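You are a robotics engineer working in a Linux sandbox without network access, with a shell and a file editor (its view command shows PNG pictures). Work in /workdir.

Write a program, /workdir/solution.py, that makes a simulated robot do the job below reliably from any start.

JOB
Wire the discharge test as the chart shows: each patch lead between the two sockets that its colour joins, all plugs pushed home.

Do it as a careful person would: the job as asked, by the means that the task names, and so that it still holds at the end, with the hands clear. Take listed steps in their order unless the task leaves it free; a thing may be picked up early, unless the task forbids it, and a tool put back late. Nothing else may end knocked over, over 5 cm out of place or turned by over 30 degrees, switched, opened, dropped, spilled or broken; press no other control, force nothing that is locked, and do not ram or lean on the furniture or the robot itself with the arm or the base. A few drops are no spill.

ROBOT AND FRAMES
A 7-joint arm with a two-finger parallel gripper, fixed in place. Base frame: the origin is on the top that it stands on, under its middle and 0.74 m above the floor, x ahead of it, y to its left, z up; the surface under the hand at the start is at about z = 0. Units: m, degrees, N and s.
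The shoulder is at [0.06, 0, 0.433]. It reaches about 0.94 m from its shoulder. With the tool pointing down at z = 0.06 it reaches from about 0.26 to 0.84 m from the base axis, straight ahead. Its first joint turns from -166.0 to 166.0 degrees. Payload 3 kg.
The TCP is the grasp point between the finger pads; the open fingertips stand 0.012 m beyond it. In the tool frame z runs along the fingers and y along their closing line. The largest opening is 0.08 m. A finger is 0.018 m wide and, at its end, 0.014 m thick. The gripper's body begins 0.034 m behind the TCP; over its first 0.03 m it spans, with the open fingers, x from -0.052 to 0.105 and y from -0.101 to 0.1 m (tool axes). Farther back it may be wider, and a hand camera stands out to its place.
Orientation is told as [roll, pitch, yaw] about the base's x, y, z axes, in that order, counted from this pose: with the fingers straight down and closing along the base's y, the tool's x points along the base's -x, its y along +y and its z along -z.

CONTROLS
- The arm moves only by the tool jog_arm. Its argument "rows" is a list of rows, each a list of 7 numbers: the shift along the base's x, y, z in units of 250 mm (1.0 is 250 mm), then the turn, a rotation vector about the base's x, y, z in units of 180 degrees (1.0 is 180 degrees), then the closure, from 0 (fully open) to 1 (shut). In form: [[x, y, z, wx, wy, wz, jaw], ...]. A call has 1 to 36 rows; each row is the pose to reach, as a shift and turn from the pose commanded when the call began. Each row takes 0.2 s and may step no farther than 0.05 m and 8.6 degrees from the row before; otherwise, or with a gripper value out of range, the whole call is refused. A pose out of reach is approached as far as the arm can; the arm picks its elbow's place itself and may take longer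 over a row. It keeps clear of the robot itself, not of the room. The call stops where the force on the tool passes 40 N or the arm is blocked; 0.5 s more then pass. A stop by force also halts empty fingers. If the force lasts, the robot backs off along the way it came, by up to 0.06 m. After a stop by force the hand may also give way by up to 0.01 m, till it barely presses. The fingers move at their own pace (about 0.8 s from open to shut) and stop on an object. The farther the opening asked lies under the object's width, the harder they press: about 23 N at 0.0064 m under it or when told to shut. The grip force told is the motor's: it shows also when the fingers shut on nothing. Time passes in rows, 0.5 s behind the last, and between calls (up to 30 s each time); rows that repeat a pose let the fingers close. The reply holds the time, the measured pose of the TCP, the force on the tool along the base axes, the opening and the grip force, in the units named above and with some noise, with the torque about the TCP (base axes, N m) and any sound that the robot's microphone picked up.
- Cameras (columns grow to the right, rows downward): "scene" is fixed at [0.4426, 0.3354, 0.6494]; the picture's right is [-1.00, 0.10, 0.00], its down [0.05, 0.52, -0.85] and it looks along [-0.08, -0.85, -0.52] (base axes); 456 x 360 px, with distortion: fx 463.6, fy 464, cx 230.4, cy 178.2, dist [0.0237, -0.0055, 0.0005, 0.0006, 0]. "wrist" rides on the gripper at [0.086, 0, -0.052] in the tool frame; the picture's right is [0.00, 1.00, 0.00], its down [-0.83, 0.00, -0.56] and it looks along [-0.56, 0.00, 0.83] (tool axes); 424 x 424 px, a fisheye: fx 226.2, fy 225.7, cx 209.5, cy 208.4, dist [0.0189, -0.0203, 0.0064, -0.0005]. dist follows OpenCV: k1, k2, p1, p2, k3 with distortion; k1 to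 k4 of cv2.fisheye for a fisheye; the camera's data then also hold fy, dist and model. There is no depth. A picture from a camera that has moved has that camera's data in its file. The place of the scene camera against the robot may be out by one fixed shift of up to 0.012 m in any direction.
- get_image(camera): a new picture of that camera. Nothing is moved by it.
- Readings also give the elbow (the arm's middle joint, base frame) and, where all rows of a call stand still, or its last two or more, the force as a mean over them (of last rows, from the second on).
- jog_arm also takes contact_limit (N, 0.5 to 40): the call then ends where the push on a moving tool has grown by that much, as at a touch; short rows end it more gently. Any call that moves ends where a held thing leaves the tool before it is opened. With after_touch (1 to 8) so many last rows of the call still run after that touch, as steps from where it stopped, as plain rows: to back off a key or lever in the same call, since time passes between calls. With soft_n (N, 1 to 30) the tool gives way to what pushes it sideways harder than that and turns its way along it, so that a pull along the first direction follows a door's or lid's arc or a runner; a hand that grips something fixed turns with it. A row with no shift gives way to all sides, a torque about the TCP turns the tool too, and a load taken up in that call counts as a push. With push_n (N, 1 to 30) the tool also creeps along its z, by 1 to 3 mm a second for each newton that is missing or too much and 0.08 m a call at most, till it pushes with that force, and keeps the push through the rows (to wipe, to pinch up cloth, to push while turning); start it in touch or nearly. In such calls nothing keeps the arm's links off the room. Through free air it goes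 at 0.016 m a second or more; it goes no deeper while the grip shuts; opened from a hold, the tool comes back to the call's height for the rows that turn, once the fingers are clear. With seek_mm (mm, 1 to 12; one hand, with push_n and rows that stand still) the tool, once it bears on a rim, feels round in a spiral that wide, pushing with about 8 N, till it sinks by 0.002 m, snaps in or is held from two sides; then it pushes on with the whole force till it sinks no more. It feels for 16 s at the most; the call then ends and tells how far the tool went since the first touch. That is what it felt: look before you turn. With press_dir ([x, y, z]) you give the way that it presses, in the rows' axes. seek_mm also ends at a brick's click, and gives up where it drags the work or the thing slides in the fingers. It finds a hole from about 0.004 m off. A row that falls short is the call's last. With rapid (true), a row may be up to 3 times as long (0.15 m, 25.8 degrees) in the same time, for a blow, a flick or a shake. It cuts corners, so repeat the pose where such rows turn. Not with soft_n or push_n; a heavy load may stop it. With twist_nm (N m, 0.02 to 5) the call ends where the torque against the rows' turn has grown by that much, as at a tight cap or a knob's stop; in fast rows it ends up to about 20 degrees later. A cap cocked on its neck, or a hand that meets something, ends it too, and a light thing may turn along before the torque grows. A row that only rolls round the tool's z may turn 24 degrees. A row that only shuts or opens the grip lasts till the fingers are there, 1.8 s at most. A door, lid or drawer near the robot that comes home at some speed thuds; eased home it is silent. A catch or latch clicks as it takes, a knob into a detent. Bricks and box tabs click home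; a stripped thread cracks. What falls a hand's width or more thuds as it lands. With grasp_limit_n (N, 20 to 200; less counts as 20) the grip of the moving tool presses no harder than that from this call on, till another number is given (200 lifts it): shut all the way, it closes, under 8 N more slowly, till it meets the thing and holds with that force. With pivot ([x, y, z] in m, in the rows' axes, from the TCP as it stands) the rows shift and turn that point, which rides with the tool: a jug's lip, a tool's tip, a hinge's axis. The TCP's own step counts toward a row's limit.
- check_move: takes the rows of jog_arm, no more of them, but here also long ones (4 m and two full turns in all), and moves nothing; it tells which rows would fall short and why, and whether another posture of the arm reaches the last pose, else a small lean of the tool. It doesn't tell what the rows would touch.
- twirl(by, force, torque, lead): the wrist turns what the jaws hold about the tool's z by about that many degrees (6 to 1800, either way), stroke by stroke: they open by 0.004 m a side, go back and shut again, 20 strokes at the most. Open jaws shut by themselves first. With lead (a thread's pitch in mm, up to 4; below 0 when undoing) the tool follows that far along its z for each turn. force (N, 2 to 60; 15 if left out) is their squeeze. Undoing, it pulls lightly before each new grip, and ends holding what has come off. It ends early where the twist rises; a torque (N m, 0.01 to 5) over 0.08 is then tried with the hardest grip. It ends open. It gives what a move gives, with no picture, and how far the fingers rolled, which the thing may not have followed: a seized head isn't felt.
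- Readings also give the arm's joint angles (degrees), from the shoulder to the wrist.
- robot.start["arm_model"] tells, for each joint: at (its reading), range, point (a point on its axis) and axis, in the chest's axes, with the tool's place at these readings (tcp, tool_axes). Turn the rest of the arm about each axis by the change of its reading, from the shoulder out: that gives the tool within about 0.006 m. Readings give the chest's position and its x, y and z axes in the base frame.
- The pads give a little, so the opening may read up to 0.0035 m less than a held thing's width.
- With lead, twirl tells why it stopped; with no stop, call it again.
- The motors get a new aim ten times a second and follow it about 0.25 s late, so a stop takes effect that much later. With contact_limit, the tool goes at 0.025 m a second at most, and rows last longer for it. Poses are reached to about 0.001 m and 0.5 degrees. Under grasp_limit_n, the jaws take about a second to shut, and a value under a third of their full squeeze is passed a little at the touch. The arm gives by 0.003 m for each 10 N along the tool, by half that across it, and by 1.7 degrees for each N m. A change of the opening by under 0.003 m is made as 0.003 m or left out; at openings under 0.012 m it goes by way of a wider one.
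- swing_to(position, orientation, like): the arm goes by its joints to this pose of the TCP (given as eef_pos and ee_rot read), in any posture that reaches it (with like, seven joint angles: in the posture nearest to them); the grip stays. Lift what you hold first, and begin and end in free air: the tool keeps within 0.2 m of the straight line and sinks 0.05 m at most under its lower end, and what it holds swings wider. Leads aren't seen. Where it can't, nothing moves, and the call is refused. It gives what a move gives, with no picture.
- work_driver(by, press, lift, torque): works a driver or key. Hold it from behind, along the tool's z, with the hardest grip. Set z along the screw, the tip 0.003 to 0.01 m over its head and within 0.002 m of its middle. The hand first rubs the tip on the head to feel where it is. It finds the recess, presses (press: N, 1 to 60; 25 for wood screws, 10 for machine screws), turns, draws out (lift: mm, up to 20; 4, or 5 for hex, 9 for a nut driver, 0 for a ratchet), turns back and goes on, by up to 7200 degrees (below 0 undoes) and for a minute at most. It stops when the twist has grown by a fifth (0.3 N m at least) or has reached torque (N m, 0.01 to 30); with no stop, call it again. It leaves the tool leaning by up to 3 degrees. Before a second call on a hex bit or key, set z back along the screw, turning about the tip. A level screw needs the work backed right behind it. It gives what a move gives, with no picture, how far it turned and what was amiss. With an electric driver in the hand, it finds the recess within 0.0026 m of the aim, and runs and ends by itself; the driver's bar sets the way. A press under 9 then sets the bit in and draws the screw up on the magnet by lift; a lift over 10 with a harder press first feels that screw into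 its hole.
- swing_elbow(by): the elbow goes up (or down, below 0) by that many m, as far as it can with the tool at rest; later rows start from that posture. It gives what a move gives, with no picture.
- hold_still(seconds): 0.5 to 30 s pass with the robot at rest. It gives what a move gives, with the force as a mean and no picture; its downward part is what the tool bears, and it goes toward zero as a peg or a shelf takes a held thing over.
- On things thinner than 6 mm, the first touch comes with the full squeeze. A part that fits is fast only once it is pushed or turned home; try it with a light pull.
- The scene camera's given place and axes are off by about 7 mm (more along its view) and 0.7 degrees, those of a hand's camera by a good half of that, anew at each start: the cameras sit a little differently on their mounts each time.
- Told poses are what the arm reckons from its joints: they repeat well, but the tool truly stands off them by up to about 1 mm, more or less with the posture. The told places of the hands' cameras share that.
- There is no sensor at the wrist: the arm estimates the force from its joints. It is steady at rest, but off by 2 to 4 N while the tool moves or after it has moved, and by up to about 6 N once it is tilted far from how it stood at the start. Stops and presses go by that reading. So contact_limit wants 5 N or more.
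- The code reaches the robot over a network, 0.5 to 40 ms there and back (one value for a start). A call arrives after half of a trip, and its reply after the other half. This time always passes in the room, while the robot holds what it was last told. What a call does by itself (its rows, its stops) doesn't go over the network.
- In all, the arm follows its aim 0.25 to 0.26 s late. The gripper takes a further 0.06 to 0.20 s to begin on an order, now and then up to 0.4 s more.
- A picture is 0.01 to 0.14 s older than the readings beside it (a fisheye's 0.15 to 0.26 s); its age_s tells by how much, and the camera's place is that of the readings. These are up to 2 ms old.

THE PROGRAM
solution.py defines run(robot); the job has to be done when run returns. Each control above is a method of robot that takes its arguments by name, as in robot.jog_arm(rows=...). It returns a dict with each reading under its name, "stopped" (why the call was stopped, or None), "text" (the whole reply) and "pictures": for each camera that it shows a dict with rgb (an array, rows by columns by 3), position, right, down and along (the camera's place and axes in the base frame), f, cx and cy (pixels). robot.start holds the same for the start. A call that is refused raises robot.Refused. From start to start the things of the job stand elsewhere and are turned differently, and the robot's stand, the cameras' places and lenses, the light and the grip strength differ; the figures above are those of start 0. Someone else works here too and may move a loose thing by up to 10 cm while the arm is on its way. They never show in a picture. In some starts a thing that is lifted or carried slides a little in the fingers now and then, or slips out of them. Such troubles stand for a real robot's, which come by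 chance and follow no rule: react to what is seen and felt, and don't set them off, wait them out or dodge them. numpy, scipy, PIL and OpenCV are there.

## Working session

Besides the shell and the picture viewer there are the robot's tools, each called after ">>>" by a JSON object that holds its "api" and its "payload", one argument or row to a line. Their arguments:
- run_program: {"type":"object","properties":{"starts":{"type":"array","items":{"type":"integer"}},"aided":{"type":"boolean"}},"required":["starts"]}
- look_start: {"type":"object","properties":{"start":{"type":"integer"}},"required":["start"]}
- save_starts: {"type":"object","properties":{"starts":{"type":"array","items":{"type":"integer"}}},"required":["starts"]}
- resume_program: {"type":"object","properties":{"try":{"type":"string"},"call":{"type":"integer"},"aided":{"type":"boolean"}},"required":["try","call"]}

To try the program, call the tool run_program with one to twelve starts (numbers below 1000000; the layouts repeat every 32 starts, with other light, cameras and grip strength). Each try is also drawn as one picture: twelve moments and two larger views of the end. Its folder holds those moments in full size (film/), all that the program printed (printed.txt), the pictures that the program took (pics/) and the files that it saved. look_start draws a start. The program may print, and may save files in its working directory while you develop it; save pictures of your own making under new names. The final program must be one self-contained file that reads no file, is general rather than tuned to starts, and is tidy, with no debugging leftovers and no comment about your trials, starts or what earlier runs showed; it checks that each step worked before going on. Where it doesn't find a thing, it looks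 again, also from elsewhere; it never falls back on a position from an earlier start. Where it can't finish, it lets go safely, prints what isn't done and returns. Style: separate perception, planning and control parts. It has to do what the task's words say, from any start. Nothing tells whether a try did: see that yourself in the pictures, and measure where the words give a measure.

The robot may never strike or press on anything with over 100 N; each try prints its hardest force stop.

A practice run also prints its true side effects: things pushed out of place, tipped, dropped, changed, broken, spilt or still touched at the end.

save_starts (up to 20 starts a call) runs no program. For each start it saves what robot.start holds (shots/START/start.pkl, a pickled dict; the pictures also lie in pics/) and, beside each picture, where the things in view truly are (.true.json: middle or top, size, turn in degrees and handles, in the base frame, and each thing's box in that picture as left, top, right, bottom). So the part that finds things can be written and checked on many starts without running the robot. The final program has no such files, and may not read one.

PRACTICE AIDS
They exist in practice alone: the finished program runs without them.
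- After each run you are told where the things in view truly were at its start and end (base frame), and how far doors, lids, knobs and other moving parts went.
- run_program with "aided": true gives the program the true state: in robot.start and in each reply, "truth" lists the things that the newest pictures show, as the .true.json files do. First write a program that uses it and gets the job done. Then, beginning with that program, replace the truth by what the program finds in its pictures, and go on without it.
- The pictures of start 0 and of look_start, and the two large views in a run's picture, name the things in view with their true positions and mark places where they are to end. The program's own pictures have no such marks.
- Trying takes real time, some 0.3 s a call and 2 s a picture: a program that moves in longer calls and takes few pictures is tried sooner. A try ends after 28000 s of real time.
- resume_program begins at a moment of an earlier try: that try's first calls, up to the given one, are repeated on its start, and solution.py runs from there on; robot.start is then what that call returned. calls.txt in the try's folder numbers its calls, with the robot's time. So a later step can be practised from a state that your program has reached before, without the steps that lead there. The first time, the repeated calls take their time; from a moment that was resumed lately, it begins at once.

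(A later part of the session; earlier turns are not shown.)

```bash
cd /workdir && ls && wc -l src/parts/* && cat build.sh && cat src/parts/1_geometry.py
```

```text
__pycache__
build.sh
ed.py
lib.py
mont.py
pics
runs
shots
solution.py
src
start0
t_ba.py
t_cal.py
t_gap.py
t_hand.py
t_near.py
t_plan.py
t_plug.py
t_plugs.py
t_rail.py
t_shape.py
v
  171 src/parts/1_geometry.py
  115 src/parts/2a_view.py
   76 src/parts/2b_sockets.py
  110 src/parts/2c_wrist.py
  226 src/parts/2d_plugs.py
  358 src/parts/3a_plan.py
  119 src/parts/4a_arm.py
  373 src/parts/4b_job.py
 1548 total
#!/bin/bash
cd /workdir
if [ "$1" = final ]; then cat src/parts/*.py > solution.py; else cat src/parts/*.py src/dev.py > solution.py; fi
python3 -m py_compile solution.py && wc -l solution.py
"""Wires the discharge test as its chart shows.

The program finds the row of boxes, measures their sockets, reads the chart, and then
repeats one cycle till all plugs are home: look over the table, plan one step, do it.

Places are told in the bench frame: its origin lies on the table under the middle of the
boxes' fronts, x points into the sockets, y along the row and z up. Units: m, degrees, N.
"""
import itertools
from dataclasses import dataclass, field, replace

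import cv2
import numpy as np
from scipy.ndimage import map_coordinates
from scipy.optimize import least_squares, minimize
from scipy.sparse.csgraph import dijkstra
from scipy.spatial import cKDTree
from scipy.spatial.transform import Rotation

# ======================================================================================
# Geometry: frames, and the sizes of the things and of the robot
# ======================================================================================

AHEAD, LEFT, UP = np.eye(3)
FINGERS_DOWN = np.diag([-1.0, 1.0, -1.0])
COLOURS = ("red", "yellow", "blue", "black")

BOX_PITCH = 0.125
BOX_HEIGHT = 0.067
SOCKET_HEIGHT = 0.036
SOCKET_OFFSETS = np.array([(1.5 - k // 2) * BOX_PITCH + (0.5 - k % 2) * 0.06 for k in range(8)])
ROW_OF_BOXES = np.array([[0.0, -0.246, 0.0], [0.1, 0.246, BOX_HEIGHT]])
RAIL = np.array([[-0.003, -0.28, 0.0], [0.1, 0.28, 0.006]])
WORK_AREA = np.array([[-0.36, -0.48], [0.12, 0.48]])

PLUG_LENGTH = 0.032
PLUG_WIDTH = 0.013
PLUG_BEVEL = 0.0017
PIN_LENGTH = 0.02
SLEEVE_LENGTH = 0.009
CORD_WIDTH = 0.0036

FULL_OPENING = 0.08
FINGER_WIDTH = 0.018
FINGER_THICKNESS = 0.014
FINGER_OVERHANG = 0.012
SHOULDER = np.array([0.06, 0.0, 0.433])
WRIST_HEIGHT, WRIST_OFFSET = 0.207, 0.088   # of the wrist's middle, from the TCP along and across the tool
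WRIST_RANGE = (0.23, 0.71)                  # of its distance from the shoulder
ROBOT_PLATE = np.array([[-0.19, -0.135, 0.0], [0.16, 0.215, 0.1]])


def direction(angle):
    """The level unit vector with this heading."""
    return np.array([np.cos(np.radians(angle)), np.sin(np.radians(angle)), 0.0])


def bearing(vector):
    return np.degrees(np.arctan2(vector[..., 1], vector[..., 0]))


def wrapped(angle, middle=0.0):
    """The same angle, within half a turn of the given middle."""
    return (angle - middle + 180.0) % 360.0 - 180.0 + middle


def turned(vector):
    """The rotation matrix of a rotation vector in degrees."""
    return Rotation.from_rotvec(vector, degrees=True).as_matrix()


def ramp(value, start, end):
    return np.clip((value - start) / (end - start), 0.0, 1.0)


def grid(*axes):
    """All combinations of the values on these axes, one in a row."""
    return np.stack(np.meshgrid(*axes, indexing="ij"), -1).reshape(-1, len(axes))


def distance_to_box(points, box):
    """How far points lie outside a box given by two corners (below 0 inside it)."""
    beyond = np.maximum(box[0] - points, points - box[1])
    return np.linalg.norm(np.maximum(beyond, 0.0), axis=-1) + np.minimum(beyond.max(-1), 0.0)


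class Frame:
    """A frame with a level x and y, given by its origin and heading in the base frame."""

    def __init__(self, x=0.0, y=0.0, heading=0.0):
        self.origin = np.array([x, y, 0.0])
        self.heading = heading
        self.axes = turned(heading * UP)

    def to_base(self, points):
        return self.origin + points @ self.axes.T

    def from_base(self, points):
        return (points - self.origin) @ self.axes


@dataclass(frozen=True)
class Pose:
    """A pose of the tool: turned by yaw from fingers down, then leant about the bench's x and y."""

    position: np.ndarray
    yaw: float = 0.0
    roll: float = 0.0
    pitch: float = 0.0

    @classmethod
    def of(cls, position, axes):
        lean = np.cross(UP, -axes[:, 2])
        sine = np.linalg.norm(lean)
        lean = lean * np.degrees(np.arctan2(sine, -axes[2, 2])) / max(sine, 1e-9)
        return cls(position, bearing(turned(-lean) @ -axes[:, 0]), lean[0], lean[1])

    @property
    def axes(self):
        return turned([self.roll, self.pitch, 0.0]) @ turned(self.yaw * UP) @ FINGERS_DOWN

    def shifted(self, shift):
        return replace(self, position=self.position + shift)

    def at_height(self, z):
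        return self.shifted((z - self.position[2]) * UP)


@dataclass(frozen=True)
class Plug:
    """A plug: the middle of its body, the heading of its pin and how far the pin points up.

    The score tells how well it fits the pictures; the roll is its turn about the pin."""

    colour: str
    centre: np.ndarray
    heading: float = 0.0
    rise: float = 0.0
    score: float = 0.0
    roll: float = 0.0

    @property
    def axes(self):
        return turned(self.heading * UP) @ turned(-self.rise * LEFT) @ turned(self.roll * AHEAD)

    def along(self, distance):
        return self.centre + np.multiply.outer(distance, self.axes[:, 0])


@dataclass
class Bench:
    """What is fixed during the job: the bench frame, the sockets and the hand camera's mount."""

    frame: Frame
    sockets: np.ndarray = field(default_factory=lambda: grid([0.0], SOCKET_OFFSETS, [SOCKET_HEIGHT]))
    mount: np.ndarray = field(default_factory=lambda: np.zeros(6))


@dataclass(frozen=True)
class Shot:
    """A picture, with the tool's place and axes in the base frame and the jaws' opening."""

    picture: dict
    tcp: np.ndarray
    tool_axes: np.ndarray
    opening: float


class Setback(Exception):
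    """A step did not work as planned; it may be tried again after a new look."""
```

```bash
cd /workdir && cat src/parts/3a_plan.py
```

```text
# ======================================================================================
# Planning
# ======================================================================================

GRIP_RISE = 0.0095          # of the TCP over a plug's axis: the fingertips pass over cords
PINCH_HEIGHT = 0.0125       # of the TCP when it pinches a cord on the table
LAST_JOINT_MIDDLE = -10.0   # of the turns that the wrist and a swing of the elbow allow
SHORT_CORD, LONG_CORD = 0.3, 0.8
RESCUE_COST = 2.5           # costs are counted in moves of a plug
HAND_OUTLINE = np.vstack([grid([-0.016, 0.016], np.linspace(-0.102, 0.102, 13)),
                          grid([0.035, 0.052], [-0.015, 0.015]),
                          grid([-0.107, -0.085, -0.06], [-0.025, 0.025])]) @ [1, 1j]
PARKING_SPOTS = grid([-0.085, -0.11, -0.135, -0.16, -0.19, -0.215], np.arange(-8, 9) * BOX_PITCH / 4, [PLUG_WIDTH / 2])


@dataclass(frozen=True)
class Grasp:
    pose: Pose
    opening: float
    cost: float


@dataclass(frozen=True)
class Step:
    """Take a plug (or its cord) and put it into a socket; else, or failing that, let go of it at a pose."""

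    plug: Plug
    grasp: Grasp
    cost: float
    socket: int = None
    release: Pose = None
    by_cord: bool = False


# ---- Where the hand can go -------------------------------------------------------------


def azimuth(positions, frame):
    """The heading of the line from the shoulder to each place, in the bench frame."""
    return bearing(frame.to_base(positions) - SHOULDER) - frame.heading


def within_reach(positions, yaws, frame, up=UP):
    """Whether the arm reaches these poses, with the hand standing along up."""
    out = positions - frame.from_base(SHOULDER)
    radius = np.linalg.norm(out[..., :2], axis=-1)
    last_joint = wrapped(bearing(out) - yaws, LAST_JOINT_MIDDLE)
    swing = np.radians(bearing(out) - np.maximum(last_joint - 105.0, 0.0))
    side = np.stack([np.cos(swing), np.sin(swing), np.zeros_like(swing)], -1)
    side = side - np.multiply.outer(side @ up, up)
    wrist = out + WRIST_HEIGHT * up - WRIST_OFFSET * side / np.linalg.norm(side, axis=-1, keepdims=True)
    can_turn = (last_joint > -180.0) & (last_joint < 110.0 + 45.0 * ramp(radius, 0.26, 0.36))
    return (np.linalg.norm(wrist, axis=-1) < WRIST_RANGE[1]) & (radius > 0.228) & can_turn


def off_the_shoulder(pose, frame):
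    """The pose, moved away from the robot if the elbow would have to fold too far for it."""
    wrist = pose.position - WRIST_HEIGHT * pose.axes[:, 2] - frame.from_base(SHOULDER)
    least = WRIST_OFFSET + np.sqrt(max(WRIST_RANGE[0] ** 2 - wrist[2] ** 2, 0.0))
    return pose.shifted(max(least - np.linalg.norm(wrist[:2]), 0.0) * direction(bearing(wrist)))


def hand_fits(positions, yaws, frame):
    """Whether the upright hand can stand low over the table at these poses."""
    yaws = np.broadcast_to(yaws, positions.shape[:-1])
    flat = HAND_OUTLINE * np.exp(1j * np.radians(yaws))[..., None]
    outline = positions[..., None, :] * [1, 1, 0] + np.stack([flat.real, flat.imag, np.zeros(flat.shape)], -1)
    clear = ((distance_to_box(outline[..., :2], ROW_OF_BOXES[:, :2]) > 0.0035)
             & (distance_to_box(frame.to_base(outline)[..., :2], ROBOT_PLATE[:, :2]) > 0.022)
             & (outline[..., 0] < ROW_OF_BOXES[1, 0]))
    return clear.all(-1) & within_reach(positions, yaws, frame)


def roll_to_reach(position, frame):
    """The least roll about a plug's pin with which the arm reaches a place."""
    rolls = np.arange(0.0, 20.0)
    return next((roll for roll in rolls if within_reach(position, 0.0, frame, turned(roll * AHEAD) @ UP)), rolls[-1])


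def finger_room(positions, yaws, half_spans, obstacles):
    """For each pose, how far the nearest obstacle point lies from what the fingers sweep."""
    nearby = obstacles[np.linalg.norm(obstacles[:, :2] - positions[:, :2].mean(0), axis=1) < 0.3]
    local = (nearby[:, :2] @ [1, 1j] - (positions[:, :2] @ [1, 1j])[:, None]) * np.exp(-1j * np.radians(yaws))[:, None]
    return np.hypot(np.maximum(np.abs(local.real) - FINGER_WIDTH / 2, 0.0),
                    np.maximum(np.abs(local.imag) - np.reshape(half_spans, (-1, 1)), 0.0)).min(1, initial=1.0)


def distance_to(points, obstacles):
    """The level distance from each point to the nearest obstacle point."""
    return cKDTree(obstacles[:, :2]).query(points[..., :2])[0] if len(obstacles) else np.ones(points.shape[:-1])


def footprint(plugs):
    """Points round the bodies of these plugs and along their pins and sleeves."""
    shape = np.vstack([grid(np.linspace(-0.5, 0.5, 9) * PLUG_LENGTH, [-PLUG_WIDTH / 2, PLUG_WIDTH / 2], [0.0]),
                       grid([-0.025, -0.02, 0.021, 0.026, 0.031, 0.036], [-0.002, 0.002], [0.0])])
    return np.array([plug.centre + shape @ plug.axes.T for plug in plugs]).reshape(-1, 3)


def resting_height(plug):
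    """The height of a plug's middle: flat on the table, unless it is clearly seen to be higher."""
    return plug.centre[2] if plug.centre[2] > 0.009 else PLUG_WIDTH / 2


def cost_of_twist(twist):
    return 0.5 * (twist / 20.0) ** 2


class Planner:
    """Chooses the next step from how the leads lie.

    A lead is plugged in once no other plug lies in its bay, the strip of table that its cord
    will cover. The short leads are springy, so they are walked there, one plug at a time.
    Where the leads block each other's bays, one is first walked out of the way."""

    def __init__(self, bench, wiring, seated, loose, table, failed):
        self.bench, self.frame, self.wiring = bench, bench.frame, wiring
        self.seated, self.loose, self.table, self.failed = seated, loose, table, failed
        self.hanging = grid(np.arange(-0.09, 0.0, 0.005), bench.sockets[sorted(seated), 1], [SOCKET_HEIGHT])

    def next_step(self):
        """The best step, or None if there is none."""
        colours = [colour for colour in COLOURS if self.plugs(colour)]
        begun = [colour for colour in colours if self.is_short(colour) and len(self.free_sockets(colour)) == 1]
        choices = ((self.plug_in(colour) for colour in begun),
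                   (self.plug_in(colour) for colour in colours if not self.is_short(colour)),
                   (self.plug_in(colour) for colour in colours if self.is_short(colour)),
                   (self.walk(colour, aside=True) for colour in colours if self.is_in_the_way(colour)),
                   (self.plug_in(colour, regardless=True) for colour in colours))
        for choice in choices:
            steps = [step for step in choice if step]
            if steps:
                return min(steps, key=lambda step: step.cost)
        return None

    # ---- The state of the job

    def plugs(self, colour):
        return [plug for plug in self.loose if plug.colour == colour]

    def others(self, colour):
        return [plug for plug in self.loose if plug.colour != colour]

    def free_sockets(self, colour):
        """The lead's empty sockets, from right to left."""
        return sorted(set(self.wiring[colour]) - self.seated, key=lambda socket: self.bench.sockets[socket, 1])

    def is_short(self, colour):
        return np.ptp(self.bench.sockets[self.wiring[colour], 1]) < SHORT_CORD / 2

    def in_bay(self, points, sockets):
        lanes = self.bench.sockets[list(sockets), 1]
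        return (points[..., 0] > -0.175) & (np.abs(points[..., 1, None] - lanes) < 0.034).any(-1)

    def in_other_bays(self, points, colour):
        return self.in_bay(points, [socket for other in COLOURS if other != colour for socket in self.free_sockets(other)])

    def is_blocked(self, colour, sockets):
        return any(self.in_bay(plug.centre, sockets) for plug in self.others(colour))

    def is_in_the_way(self, colour):
        plugs = self.plugs(colour)
        return self.is_short(colour) and len(plugs) == 2 and any(self.in_other_bays(p.centre, colour) for p in plugs)

    def foreign_cords(self, colour):
        return self.table.cord_points([other for other in COLOURS if other != colour])

    # ---- Grasps

    def cost_of_failures(self, positions, yaws):
        return sum(1.0 * (np.linalg.norm(positions - pose.position, axis=1) < 0.005) * (np.abs(wrapped(yaws - pose.yaw)) < 7.0)
                   + 0.7 * (np.linalg.norm(positions - pose.position, axis=1) < 0.02) for pose in self.failed)

    def grasp(self, plug, backwards=False):
        """The best grasp of a plug's body, or None. Closing fingers turn a plug into line."""
        along, twist, play = grid([-0.002, -0.008, 0.004], np.arange(-30.0, 31.0, 10.0), [0.012, 0.006]).T
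        positions = plug.along(along) * [1, 1, 0] + (resting_height(plug) + GRIP_RISE) * UP
        yaws = plug.heading + twist + 180.0 * backwards
        openings = PLUG_WIDTH / np.cos(np.radians(twist)) + FINGER_WIDTH * np.tan(np.radians(np.abs(twist))) + play
        spans = openings / 2 + FINGER_THICKNESS
        neighbours = [other for other in self.loose if np.linalg.norm(other.centre - plug.centre) > 0.008]
        room = np.minimum(finger_room(positions, yaws, spans, footprint(neighbours)),
                          finger_room(positions, yaws, spans + 0.016, self.hanging))
        costs = (cost_of_twist(twist) + 0.3 * (along != -0.002) + 0.15 * (play < 0.01) + 0.7 * ramp(room, 0.005, 0.001)
                 + 0.2 * (finger_room(positions, yaws, spans, self.foreign_cords(plug.colour)) == 0.0)
                 + self.cost_of_failures(positions, yaws))
        costs[(room < 0.001) | ~hand_fits(positions, yaws, self.frame)] = np.inf
        best = costs.argmin()
        unwinds = backwards or wrapped(yaws[best], 100.0) < 200.0
        if costs[best] > RESCUE_COST or plug.score == 0.0 or not unwinds:
            return None
        return Grasp(Pose(positions[best], yaws[best]), openings[best], costs[best])

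    def cost_to_take(self, positions, headings):
        """What it will likely cost to take plugs that lie there, allowing for some doubt."""
        twists = np.arange(-36.0, 37.0, 12.0)
        yaws = np.asarray(headings)[..., None] + twists
        fits = hand_fits(np.broadcast_to(positions[..., None, :] + GRIP_RISE * UP, (*yaws.shape, 3)), yaws, self.frame)
        fits &= wrapped(yaws, 100.0) < 200.0
        return np.mean([np.where(fits & (np.abs(twists - doubt) < 30.0), cost_of_twist(twists - doubt), RESCUE_COST).min(-1)
                        for doubt in (-12.0, 0.0, 12.0)], axis=0)

    def cost_to_park(self, spots, colour):
        """What it costs to lay a plug down at these spots, with its pin toward the boxes."""
        plugs, cords = footprint(self.others(colour)), self.foreign_cords(colour)
        gap = distance_to(spots[:, None] + grid([-0.012, 0.0, 0.025], [0.0], [0.0]), plugs).min(1)
        trail = distance_to(spots[:, None] + grid(np.arange(-0.14, -0.03, 0.01), [0.0], [0.0]), plugs).min(1)
        on_cord = distance_to(spots[:, None] + grid([-0.012, 0.0, 0.012], [0.0], [0.0]), cords).min(1)
        costs = 0.6 * ramp(gap, 0.05, 0.03) + 0.5 * (trail < 0.02) + 0.25 * ramp(on_cord, 0.025, 0.01)
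        under_leads = self.in_bay(spots, [socket for socket in self.seated if socket not in self.wiring[colour]])
        fits = hand_fits(spots + GRIP_RISE * UP, 0.0, self.frame) & hand_fits(spots - 0.008 * AHEAD, 0.0, self.frame)
        return np.where(fits & (gap > 0.03) & ~under_leads, costs + 0.1 * (spots[:, 0] < -0.2), np.inf)

    def spot_near(self, plug, yaw):
        """A free spot near a plug at which the hand can lay it down with this yaw, or None."""
        costs = self.cost_to_park(PARKING_SPOTS, plug.colour) + 20.0 * np.linalg.norm(PARKING_SPOTS - plug.centre, axis=1)
        costs[~hand_fits(PARKING_SPOTS + GRIP_RISE * UP, yaw, self.frame)] = np.inf
        costs[distance_to(PARKING_SPOTS, footprint([p for p in self.plugs(plug.colour) if p is not plug])) < 0.035] = np.inf
        return PARKING_SPOTS[costs.argmin()] if costs.min() < 2.5 else None

    # ---- Steps

    def take(self, plug, cost, socket=None, spot=None):
        """The step that takes a plug to a socket or a spot, or one that makes it fit to be taken."""
        grasp = self.grasp(plug)
        if grasp is None:
            step = self.turn_round(plug) or self.tug(plug)
            return step and replace(step, cost=cost + RESCUE_COST + step.cost)
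        spot = self.spot_near(plug, 0.0) if spot is None else spot
        release = grasp.pose if spot is None else Pose(spot + GRIP_RISE * UP - 0.002 * AHEAD)
        return Step(plug, grasp, cost + grasp.cost, socket, release)

    def plug_in(self, colour, regardless=False):
        """The next step toward plugging a lead in; None while its bay is blocked."""
        plugs, sockets = sorted(self.plugs(colour), key=lambda plug: plug.centre[1]), self.free_sockets(colour)
        if len(plugs) < len(sockets):
            sockets = [min(sockets, key=lambda socket: abs(self.bench.sockets[socket, 1] - plugs[0].centre[1]))]
        if self.is_short(colour) and len(self.free_sockets(colour)) == 2:
            is_free = regardless or not self.is_blocked(colour, sockets)
            return self.walk(colour) if len(plugs) == 2 and is_free else None
        steps = [self.take(plug, 1.0, socket) for plug, socket in zip(plugs, sockets)
                 if regardless or not self.is_blocked(colour, [socket])]
        return min((step for step in steps if step), key=lambda step: step.cost, default=None)

    def walk(self, colour, aside=False):
        """The first of the cheapest moves, by its two plugs in turn, that plug a short lead in.

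        With aside, they only bring it out of the other leads' bays."""
        plugs, sockets = self.plugs(colour), self.free_sockets(colour)
        leftward = np.cross(UP, AHEAD + sum(direction(plug.heading) for plug in plugs))
        plugs.sort(key=lambda plug: plug.centre @ leftward)
        seats = [seated_plug(colour, self.bench.sockets[socket]).centre for socket in sockets]
        places = np.vstack([[plug.centre for plug in plugs], seats, PARKING_SPOTS])
        swings = np.arange(-96.0, 97.0, 8.0)
        taking = self.cost_to_take(places[:, None], np.broadcast_to(swings, (len(places), len(swings))))
        taking[2:4] = np.inf
        parking = np.concatenate([np.full(4, np.inf), self.cost_to_park(PARKING_SPOTS, colour)])

        # Tables by [side, place of the plug just moved, place of the other one].
        ahead, left = np.moveaxis((places[:, None] - places)[..., :2], 2, 0)
        moving, then_taking, ending = np.full((3, 2, len(places), len(places)), np.inf)
        way_left = 6.0 * np.linalg.norm(places - np.mean(seats, axis=0), axis=1)
        for side, outward in enumerate((-1.0, 1.0)):
            apart, span = outward * left, np.hypot(ahead, left)
            arrival = parking.copy()
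            arrival[2 + side] = np.inf if aside else 0.0
            strain = 0.5 * ramp(span, 0.13, 0.19) ** 2 + 0.3 * ramp(ahead, -0.06, -0.1) + 0.3 * ramp(apart, 0.055, 0.04)
            moving[side] = np.where((apart > 0.04) & (ahead > -0.1) & (span < 0.19), 1.0 + arrival[:, None] + strain, np.inf)
            swing = -outward * (300.0 * (apart - 0.064) + 420.0 * np.maximum(ahead, 0.0))
            then_taking[side] = taking[np.arange(len(places)), np.abs(swing[..., None] - swings).argmin(-1)]
            if aside:
                settled = np.where(self.in_other_bays(places, colour), np.inf, way_left)
                ending[side] = settled[:, None] + settled + then_taking[side]
            else:
                ending[side, 2 + side, 3 - side] = 0.0
        to_go = ending
        for _ in range(10):
            to_go = np.minimum(ending, then_taking + (moving + to_go).min(1)[::-1, :, None])

        steps = []
        for side, plug in enumerate(plugs):
            totals = (moving + to_go)[side, :, 1 - side] - aside * way_left[:2].sum()
            place = totals.argmin()
            if np.isfinite(totals[place]):
                goal = {"socket": sockets[side]} if place == 2 + side else {"spot": places[place]}
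                steps.append(self.take(plug, totals[place], **goal))
        return min((step for step in steps if step), key=lambda step: step.cost, default=None)

    def turn_round(self, plug):
        """The step that takes a plug which points the wrong way, and lays it down straight."""
        grasp = self.grasp(plug, backwards=True) if wrapped(plug.heading) < -50.0 else None
        spot = self.spot_near(plug, 180.0)
        return None if grasp is None or spot is None else Step(plug, grasp, 0.0, release=Pose(spot + GRIP_RISE * UP, 180.0))

    def pinch(self, plug):
        """The best pinch of a plug's cord and the cord's course from there to the plug, or None."""
        cord = self.table.trace_cord(plug)
        usable = np.flatnonzero(cord.is_plain & (cord.lengths > 0.035) & (cord.lengths < (0.2 if self.is_short(plug.colour) else 0.5)))
        if not len(usable):
            return None
        index, twist = grid(usable, [0, -20, 20, 180, 160, 200]).T
        positions = np.column_stack([cord.points[index], np.full(len(index), PINCH_HEIGHT)])
        yaws = cord.headings[index] + twist
        opening, span = 0.016, 0.008 + FINGER_THICKNESS
        costs = (8.0 * cord.lengths[index] + cost_of_twist(wrapped(2 * twist) / 2) + 0.3 * np.abs(wrapped(yaws - 45.0)) / 180.0
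                 + self.cost_of_failures(positions, yaws))
        obstacles = np.vstack([footprint(self.loose)[:, :2], self.foreign_cords(plug.colour)])
        room = np.minimum(finger_room(positions, yaws, span, obstacles),
                          finger_room(positions, yaws, span + 0.016, self.hanging))
        costs[(room < 0.003) | (positions[:, 0] < -0.315) | ~hand_fits(positions, yaws, self.frame)] = np.inf
        best = costs.argmin()
        if not np.isfinite(costs[best]):
            return None
        return Grasp(Pose(positions[best], yaws[best]), opening, costs[best]), cord.course(index[best])

    def tug(self, plug):
        """The step that drags a plug by its cord to where it can be taken."""
        found = self.pinch(plug)
        if found is None:
            return None
        grasp, course = found
        length, heading = grid([0.03, 0.05, 0.08, 0.11, 0.15, 0.2, 0.25], np.arange(0.0, 360.0, 15.0)).T
        pulls = length[:, None] * np.column_stack([np.cos(np.radians(heading)), np.sin(np.radians(heading))])
        ends = grasp.pose.position + pulls @ np.eye(2, 3)

        # Each link of the cord follows the one before it.
        chain = np.tile(course, (len(pulls), 1, 1))
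        links = np.linalg.norm(np.diff(course, axis=0), axis=1)
        obstacles = footprint([other for other in self.loose if other is not plug])
        swept = np.zeros(len(pulls))
        for _ in range(25):
            chain[:, 0] += pulls / 25
            for link, size in enumerate(links):
                offset = chain[:, link + 1] - chain[:, link]
                chain[:, link + 1] = chain[:, link] + offset * np.minimum(size / np.linalg.norm(offset, axis=1), 1.0)[:, None]
            swept += (distance_to(chain, obstacles).min(1) < 0.01) / 25
        places = np.column_stack([chain[:, -1], np.full(len(pulls), PLUG_WIDTH / 2)])
        headings = bearing(chain[:, -1] - chain[:, -2])

        good_spots = PARKING_SPOTS[self.cost_to_take(PARKING_SPOTS, np.zeros(len(PARKING_SPOTS))) == 0.0]
        short_of = places + 0.3 * (plug.centre - places)
        costs = (self.cost_to_take(places, headings) + 0.5 * self.cost_to_take(short_of, headings)
                 + 15.0 * distance_to(places, good_spots) + 3.0 * length + swept + 0.3 * np.abs(headings) / 90.0
                 + 2.0 * ramp(distance_to(places, np.vstack([obstacles, self.hanging])), 0.045, 0.025)
                 + 5.0 * ramp(np.linalg.norm(places - plug.centre, axis=1), 0.025, 0.0))
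        yaws = np.full(len(pulls), grasp.pose.yaw)
        on_the_way = np.linspace(grasp.pose.position, ends, 8)[1:]
        allowed = hand_fits(on_the_way, yaws, self.frame).all(0) & (ends[:, 0] > -0.3)
        allowed &= finger_room(ends, yaws, 0.008 + FINGER_THICKNESS, np.vstack([obstacles, self.hanging])) > 0.005
        for socket in self.seated & set(self.wiring[plug.colour]):
            slack = (SHORT_CORD if self.is_short(plug.colour) else LONG_CORD) + 0.025 - links.sum()
            allowed &= np.linalg.norm(ends - (self.bench.sockets[socket] - 0.04 * AHEAD), axis=1) < 0.85 * slack
        if not allowed.any():
            return None
        best = np.where(allowed, costs, np.inf).argmin()
        return Step(plug, grasp, 0.1 * costs[best], release=replace(grasp.pose, position=ends[best]), by_cord=True)
```

```bash
cd /workdir && cat src/parts/4a_arm.py && cat src/dev.py
```

```text
# ======================================================================================
# Control
# ======================================================================================


class Arm:
    """Moves the tool through poses of the bench frame and keeps track of what was commanded."""

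    ROWS_PER_CALL = 20

    def __init__(self, robot):
        self.robot = robot
        self.frame = Frame()
        self.reply = robot.start
        self.opening = FULL_OPENING
        self.aim = self.told_place()
        self.cut_short = False

    def told_place(self):
        """The measured position and axes of the tool in the base frame."""
        turn = Rotation.from_euler("xyz", self.reply["ee_rot"], degrees=True)
        return np.array(self.reply["eef_pos"]), turn.as_matrix() @ FINGERS_DOWN

    def in_bench(self, position, axes):
        return Pose.of(self.frame.from_base(position), self.frame.axes.T @ axes)

    @property
    def pose(self):
        """The commanded pose."""
        return self.in_bench(*self.aim)

    @property
    def measured(self):
        return self.in_bench(*self.told_place())

    @property
    def force(self):
        return np.array(self.reply["force"]) @ self.frame.axes

    @property
    def width(self):
        return self.reply["grip_width"]

    def path(self, targets, step):
        """Poses in short steps through the targets, turning the way that the last joint allows."""
        def numbers(pose, last_joint):
            yaw = wrapped(pose.yaw, azimuth(pose.position, self.frame) - last_joint)
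            return np.array([*pose.position, yaw, pose.roll, pose.pitch])

        start, poses = numbers(self.pose, self.reply["joint angles"][6]), []
        for target in targets:
            change = numbers(target, LAST_JOINT_MIDDLE) - start
            count = 1 + int(max(np.linalg.norm(change[:3]) / step, np.linalg.norm(change[3:]) / 7.5))
            between = start + np.outer(np.arange(1, count + 1) / count, change)
            poses += [off_the_shoulder(Pose(row[:3], *row[3:]), self.frame) for row in between]
            start = between[-1]
        return poses

    def jog(self, poses, **options):
        position, axes = self.aim
        closure = 1.0 - self.opening / FULL_OPENING
        places = [(self.frame.to_base(pose.position), self.frame.axes @ pose.axes) for pose in poses]
        rows = [[*((p - position) / 0.25), *(Rotation.from_matrix(a @ axes.T).as_rotvec() / np.pi), closure]
                for p, a in places]
        self.reply = self.robot.jog_arm(rows=np.array(rows).tolist(), **options)
        self.cut_short = bool(self.reply["stopped"]) or "out of reach" in self.reply["text"]
        self.aim = self.told_place() if self.cut_short or "push_n" in options else places[-1]

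    def push(self, *targets, step=0.03, rest=1, **options):
        """Goes through the targets; tells whether it did so without a stop and without falling short."""
        poses = self.path(targets, step)
        poses += poses[-1:] * rest
        for first in range(0, len(poses), self.ROWS_PER_CALL):
            self.jog(poses[first:first + self.ROWS_PER_CALL], **options)
            if self.cut_short:
                return False
        return True

    def move(self, *targets, **options):
        """Goes through free air to the last of the targets, and checks that it got there."""
        for attempt in range(2):
            if self.push(*targets[-attempt:], **options) and np.linalg.norm(self.measured.position - self.pose.position) < 0.0025:
                return
            if self.reply["stopped"]:
                raise Setback("the arm was stopped on its way")
            self.aim = self.told_place()
        raise Setback("the arm didn't reach its aim")

    def settle(self, pose):
        """Goes to a pose, then takes out what the arm lags behind it."""
        self.move(pose, step=0.02)
        for _ in range(2):
            self.push(self.pose.shifted(pose.position - self.measured.position))

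    def rise(self, height):
        if self.pose.position[2] < height - 0.001:
            self.push(self.pose.at_height(height), step=0.025, rest=0)

    def unwind(self, pose):
        """If the arm has wound itself up, swings it into its usual posture at this free, upright pose."""
        joints = self.reply["joint angles"]
        if abs(joints[2]) < 70.0 and abs(joints[4]) < 85.0:
            return
        self.push(replace(self.pose, position=pose.position))
        position, yaw = self.frame.to_base(pose.position), wrapped(self.frame.heading + pose.yaw)
        heading = bearing(position - SHOULDER)
        self.reply = self.robot.swing_to(position=position.tolist(), orientation=[0.0, 0.0, float(yaw)],
                                         like=[float(heading), 10.0, 0.0, 135.0, 0.0, 35.0, float(wrapped(heading - yaw))])
        self.aim = self.told_place()

    def set_opening(self, opening):
        self.opening = opening
        self.jog([self.pose] * 5)

    def shoot(self, camera="wrist"):
        picture = self.robot.get_image(camera=camera)["pictures"][camera]
        return Shot(picture, *self.told_place(), self.width)


# ---------------- development wrapper (not part of the final program) ----------------
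import pickle,time,functools
LOG=open('log.txt','w');META=[];G={}
def mm(v): return np.round(np.array(v)*1000).astype(int).tolist()
def say(*a):
    arm=G['job'].arm
    print(f"[{G['n']} t{arm.reply['t']:.0f} p{len(META)}]",*a,file=LOG,flush=True)
def tplugs():
    j=G['job'];b=j.eyes.bench;out=[]
    for x in G.get('truth') or []:
        if 'plug' in x['name']:
            h=wrapped(x['yaw']+90-b.frame.heading);rise=x['tilt']-90
            out.append(Plug(x['name'].split()[0],b.frame.from_base(np.array(x['centre']))-.0105*direction(h),h,rise))
    return out
def pd(p): return f"{p.colour[:3]}{mm(p.centre)}h{p.heading:.0f}"+(f"r{p.rise:.0f}" if abs(p.rise)>2 else '')
def near_truth(p):
    c=[q for q in tplugs() if q.colour==p.colour]
    c+=[replace(q,centre=q.along(.021),heading=wrapped(q.heading+180),rise=-q.rise) for q in c]
    return min(c,key=lambda q:np.linalg.norm(q.centre-p.centre)+1e-5*abs(wrapped(q.heading-p.heading))) if c else None
def desc(st):
    if st is None: return None
    return f"{pd(st.plug)} s{st.plug.score:.2f} grasp {mm(st.grasp.pose.position[:2])} y{st.grasp.pose.yaw:.0f} o{st.grasp.opening*1000:.0f} c{st.grasp.cost:.1f} -> "+(f"socket {st.socket}" if st.socket is not None else f"{mm(st.release.position[:2])} y{st.release.yaw:.0f}")+(' CORD' if st.by_cord else '')+f" cost {st.cost:.1f}"
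class Spy:
    def __init__(s,r): s.r=r;s.start=r.start;s.Refused=r.Refused;G['n']=0;G['truth']=r.start.get('truth')
    def jog_arm(s,**k):
        r=s.r.jog_arm(**k);G['n']+=1
        if r.get('truth'): G['truth']=r['truth']
        extra=[l for l in r['text'].split('\n') if l.startswith(('stopped','heard')) or 'commanded pose' in l or 'out of reach' in l]
        extra=[l[:70] if l.startswith('stopped') else l[-110:] for l in extra]
        J=r['joint angles'];G['J']=np.maximum(G.get('J',np.zeros(3)),[abs(J[2]),abs(J[4]),90-J[5]])
        if extra and 'job' in G: say('   !',extra,mm(G['job'].arm.frame.from_base(np.array(r['eef_pos']))),np.round(np.array(r['force'])@G['job'].arm.frame.axes),r['grip_width'])
        return r
    def swing_to(s,**k):
        say('   SWING',np.round(G['job'].arm.reply['joint angles']));return s.r.swing_to(**k)
    def get_image(s,**k):
        r=s.r.get_image(**k);G['n']+=1
        if r.get('truth'): G['truth']=r['truth']
        return r
def wrap(owner,name,after):
    f=getattr(owner,name) if owner else globals()[name]
    def g(*a,**k):
        r=f(*a,**k);after(r,*a,**k);return r
    if owner: setattr(owner,name,g)
    else: globals()[name]=g
def _shoot(r,arm,camera='wrist'):
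    META.append((G['n'],{k:v for k,v in r.picture.items() if k!='rgb'},r.tcp,r.tool_axes,r.opening,G.get('truth')))
wrap(Arm,'shoot',_shoot)
def _survey(r,eyes,wiring,seated,closely):
    loose,table=r;bad=[]
    for p in loose:
        q=near_truth(p)
        if q is not None and (np.linalg.norm(q.centre-p.centre)>.005 or abs(wrapped(q.heading-p.heading))>6 or p.score<.7): bad.append(pd(p)+f's{p.score:.2f} true '+pd(q))
    say('survey',len(table.views),' '.join(pd(p) for p in loose),*(['  BAD']+bad if bad else []))
    G.setdefault('surveys',[]).append((len(META),len(table.views),sorted(seated),[(p.position,p.yaw) for p in G['job'].failed]))
wrap(Eyes,'survey',_survey)
def _step(r,*a):
    say('STEP',desc(r),'J',np.round(G.pop('J')*[1,1,-1]+[0,0,90]).astype(int).tolist())
    L=open('log.txt').read()
    if L.count('STEP')>CAP[0] or L.count('Setback')>CAP[1]: raise G['job'].arm.robot.Refused('dev cap')
CAP=(30,5)
wrap(Planner,'next_step',_step)
wrap(Eyes,'seat_gaps',lambda r,*a:say('gaps',{k:round(v*1000,1).item() for k,v in sorted(r.items())}))
wrap(Eyes,'read_wiring',lambda r,*a:say('wiring',r))
def _held(r,view,guess):
    q=near_truth(r);t=G['job'].arm.measured.position
    say('  held',np.round((r.centre-t)*1000,1),f'r{r.rise:.1f} h{r.heading:.1f} s{r.score:.2f} guess',np.round((guess.centre-t)*1000,1),*(['true',np.round((q.centre-t)*1000,1),q.rise,round(q.heading)] if q else []))
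wrap(None,'held_plug',_held)
def _in(tag):
    def f(r,h,pose): say('  '+tag,r,np.round((h.arm.measured.position-pose.position)*1000,1),np.round(h.arm.force),f'roll{pose.roll:.0f} pitch{pose.pitch:.0f}')
    return f
wrap(Hand,'slides_in',_in('slide'));wrap(Hand,'feels_way_in',_in('feel'))
def _print(*a,**k):
    if 'job' in G: say('PRINT',*a)
    G['last']=a
_p=print
_run=run
def run(robot):
    global print
    init=Job.__init__
    def i2(s,r): init(s,r);G['job']=s
    Job.__init__=i2
    def pr(*a,**k):
        if 'file' in k: return _p(*a,**k)
        _print(*a)
    print=pr;t0=time.process_time()
    try: _run(Spy(robot))
    finally:
        j=G['job'];b=j.eyes.bench
        if b: say('truth',' '.join(pd(p) for p in tplugs()))
        pickle.dump((b and (b.frame.origin,b.frame.heading,b.sockets,b.mount),META,G.get('surveys')),open('meta.pkl','wb'))
        L=open('log.txt').read()
        _p(*G.get('last',[]),'steps',L.count('STEP'),'setbacks',L.count('Setback'),'t',round(j.arm.reply['t']),'cpu',round(time.process_time()-t0))
```

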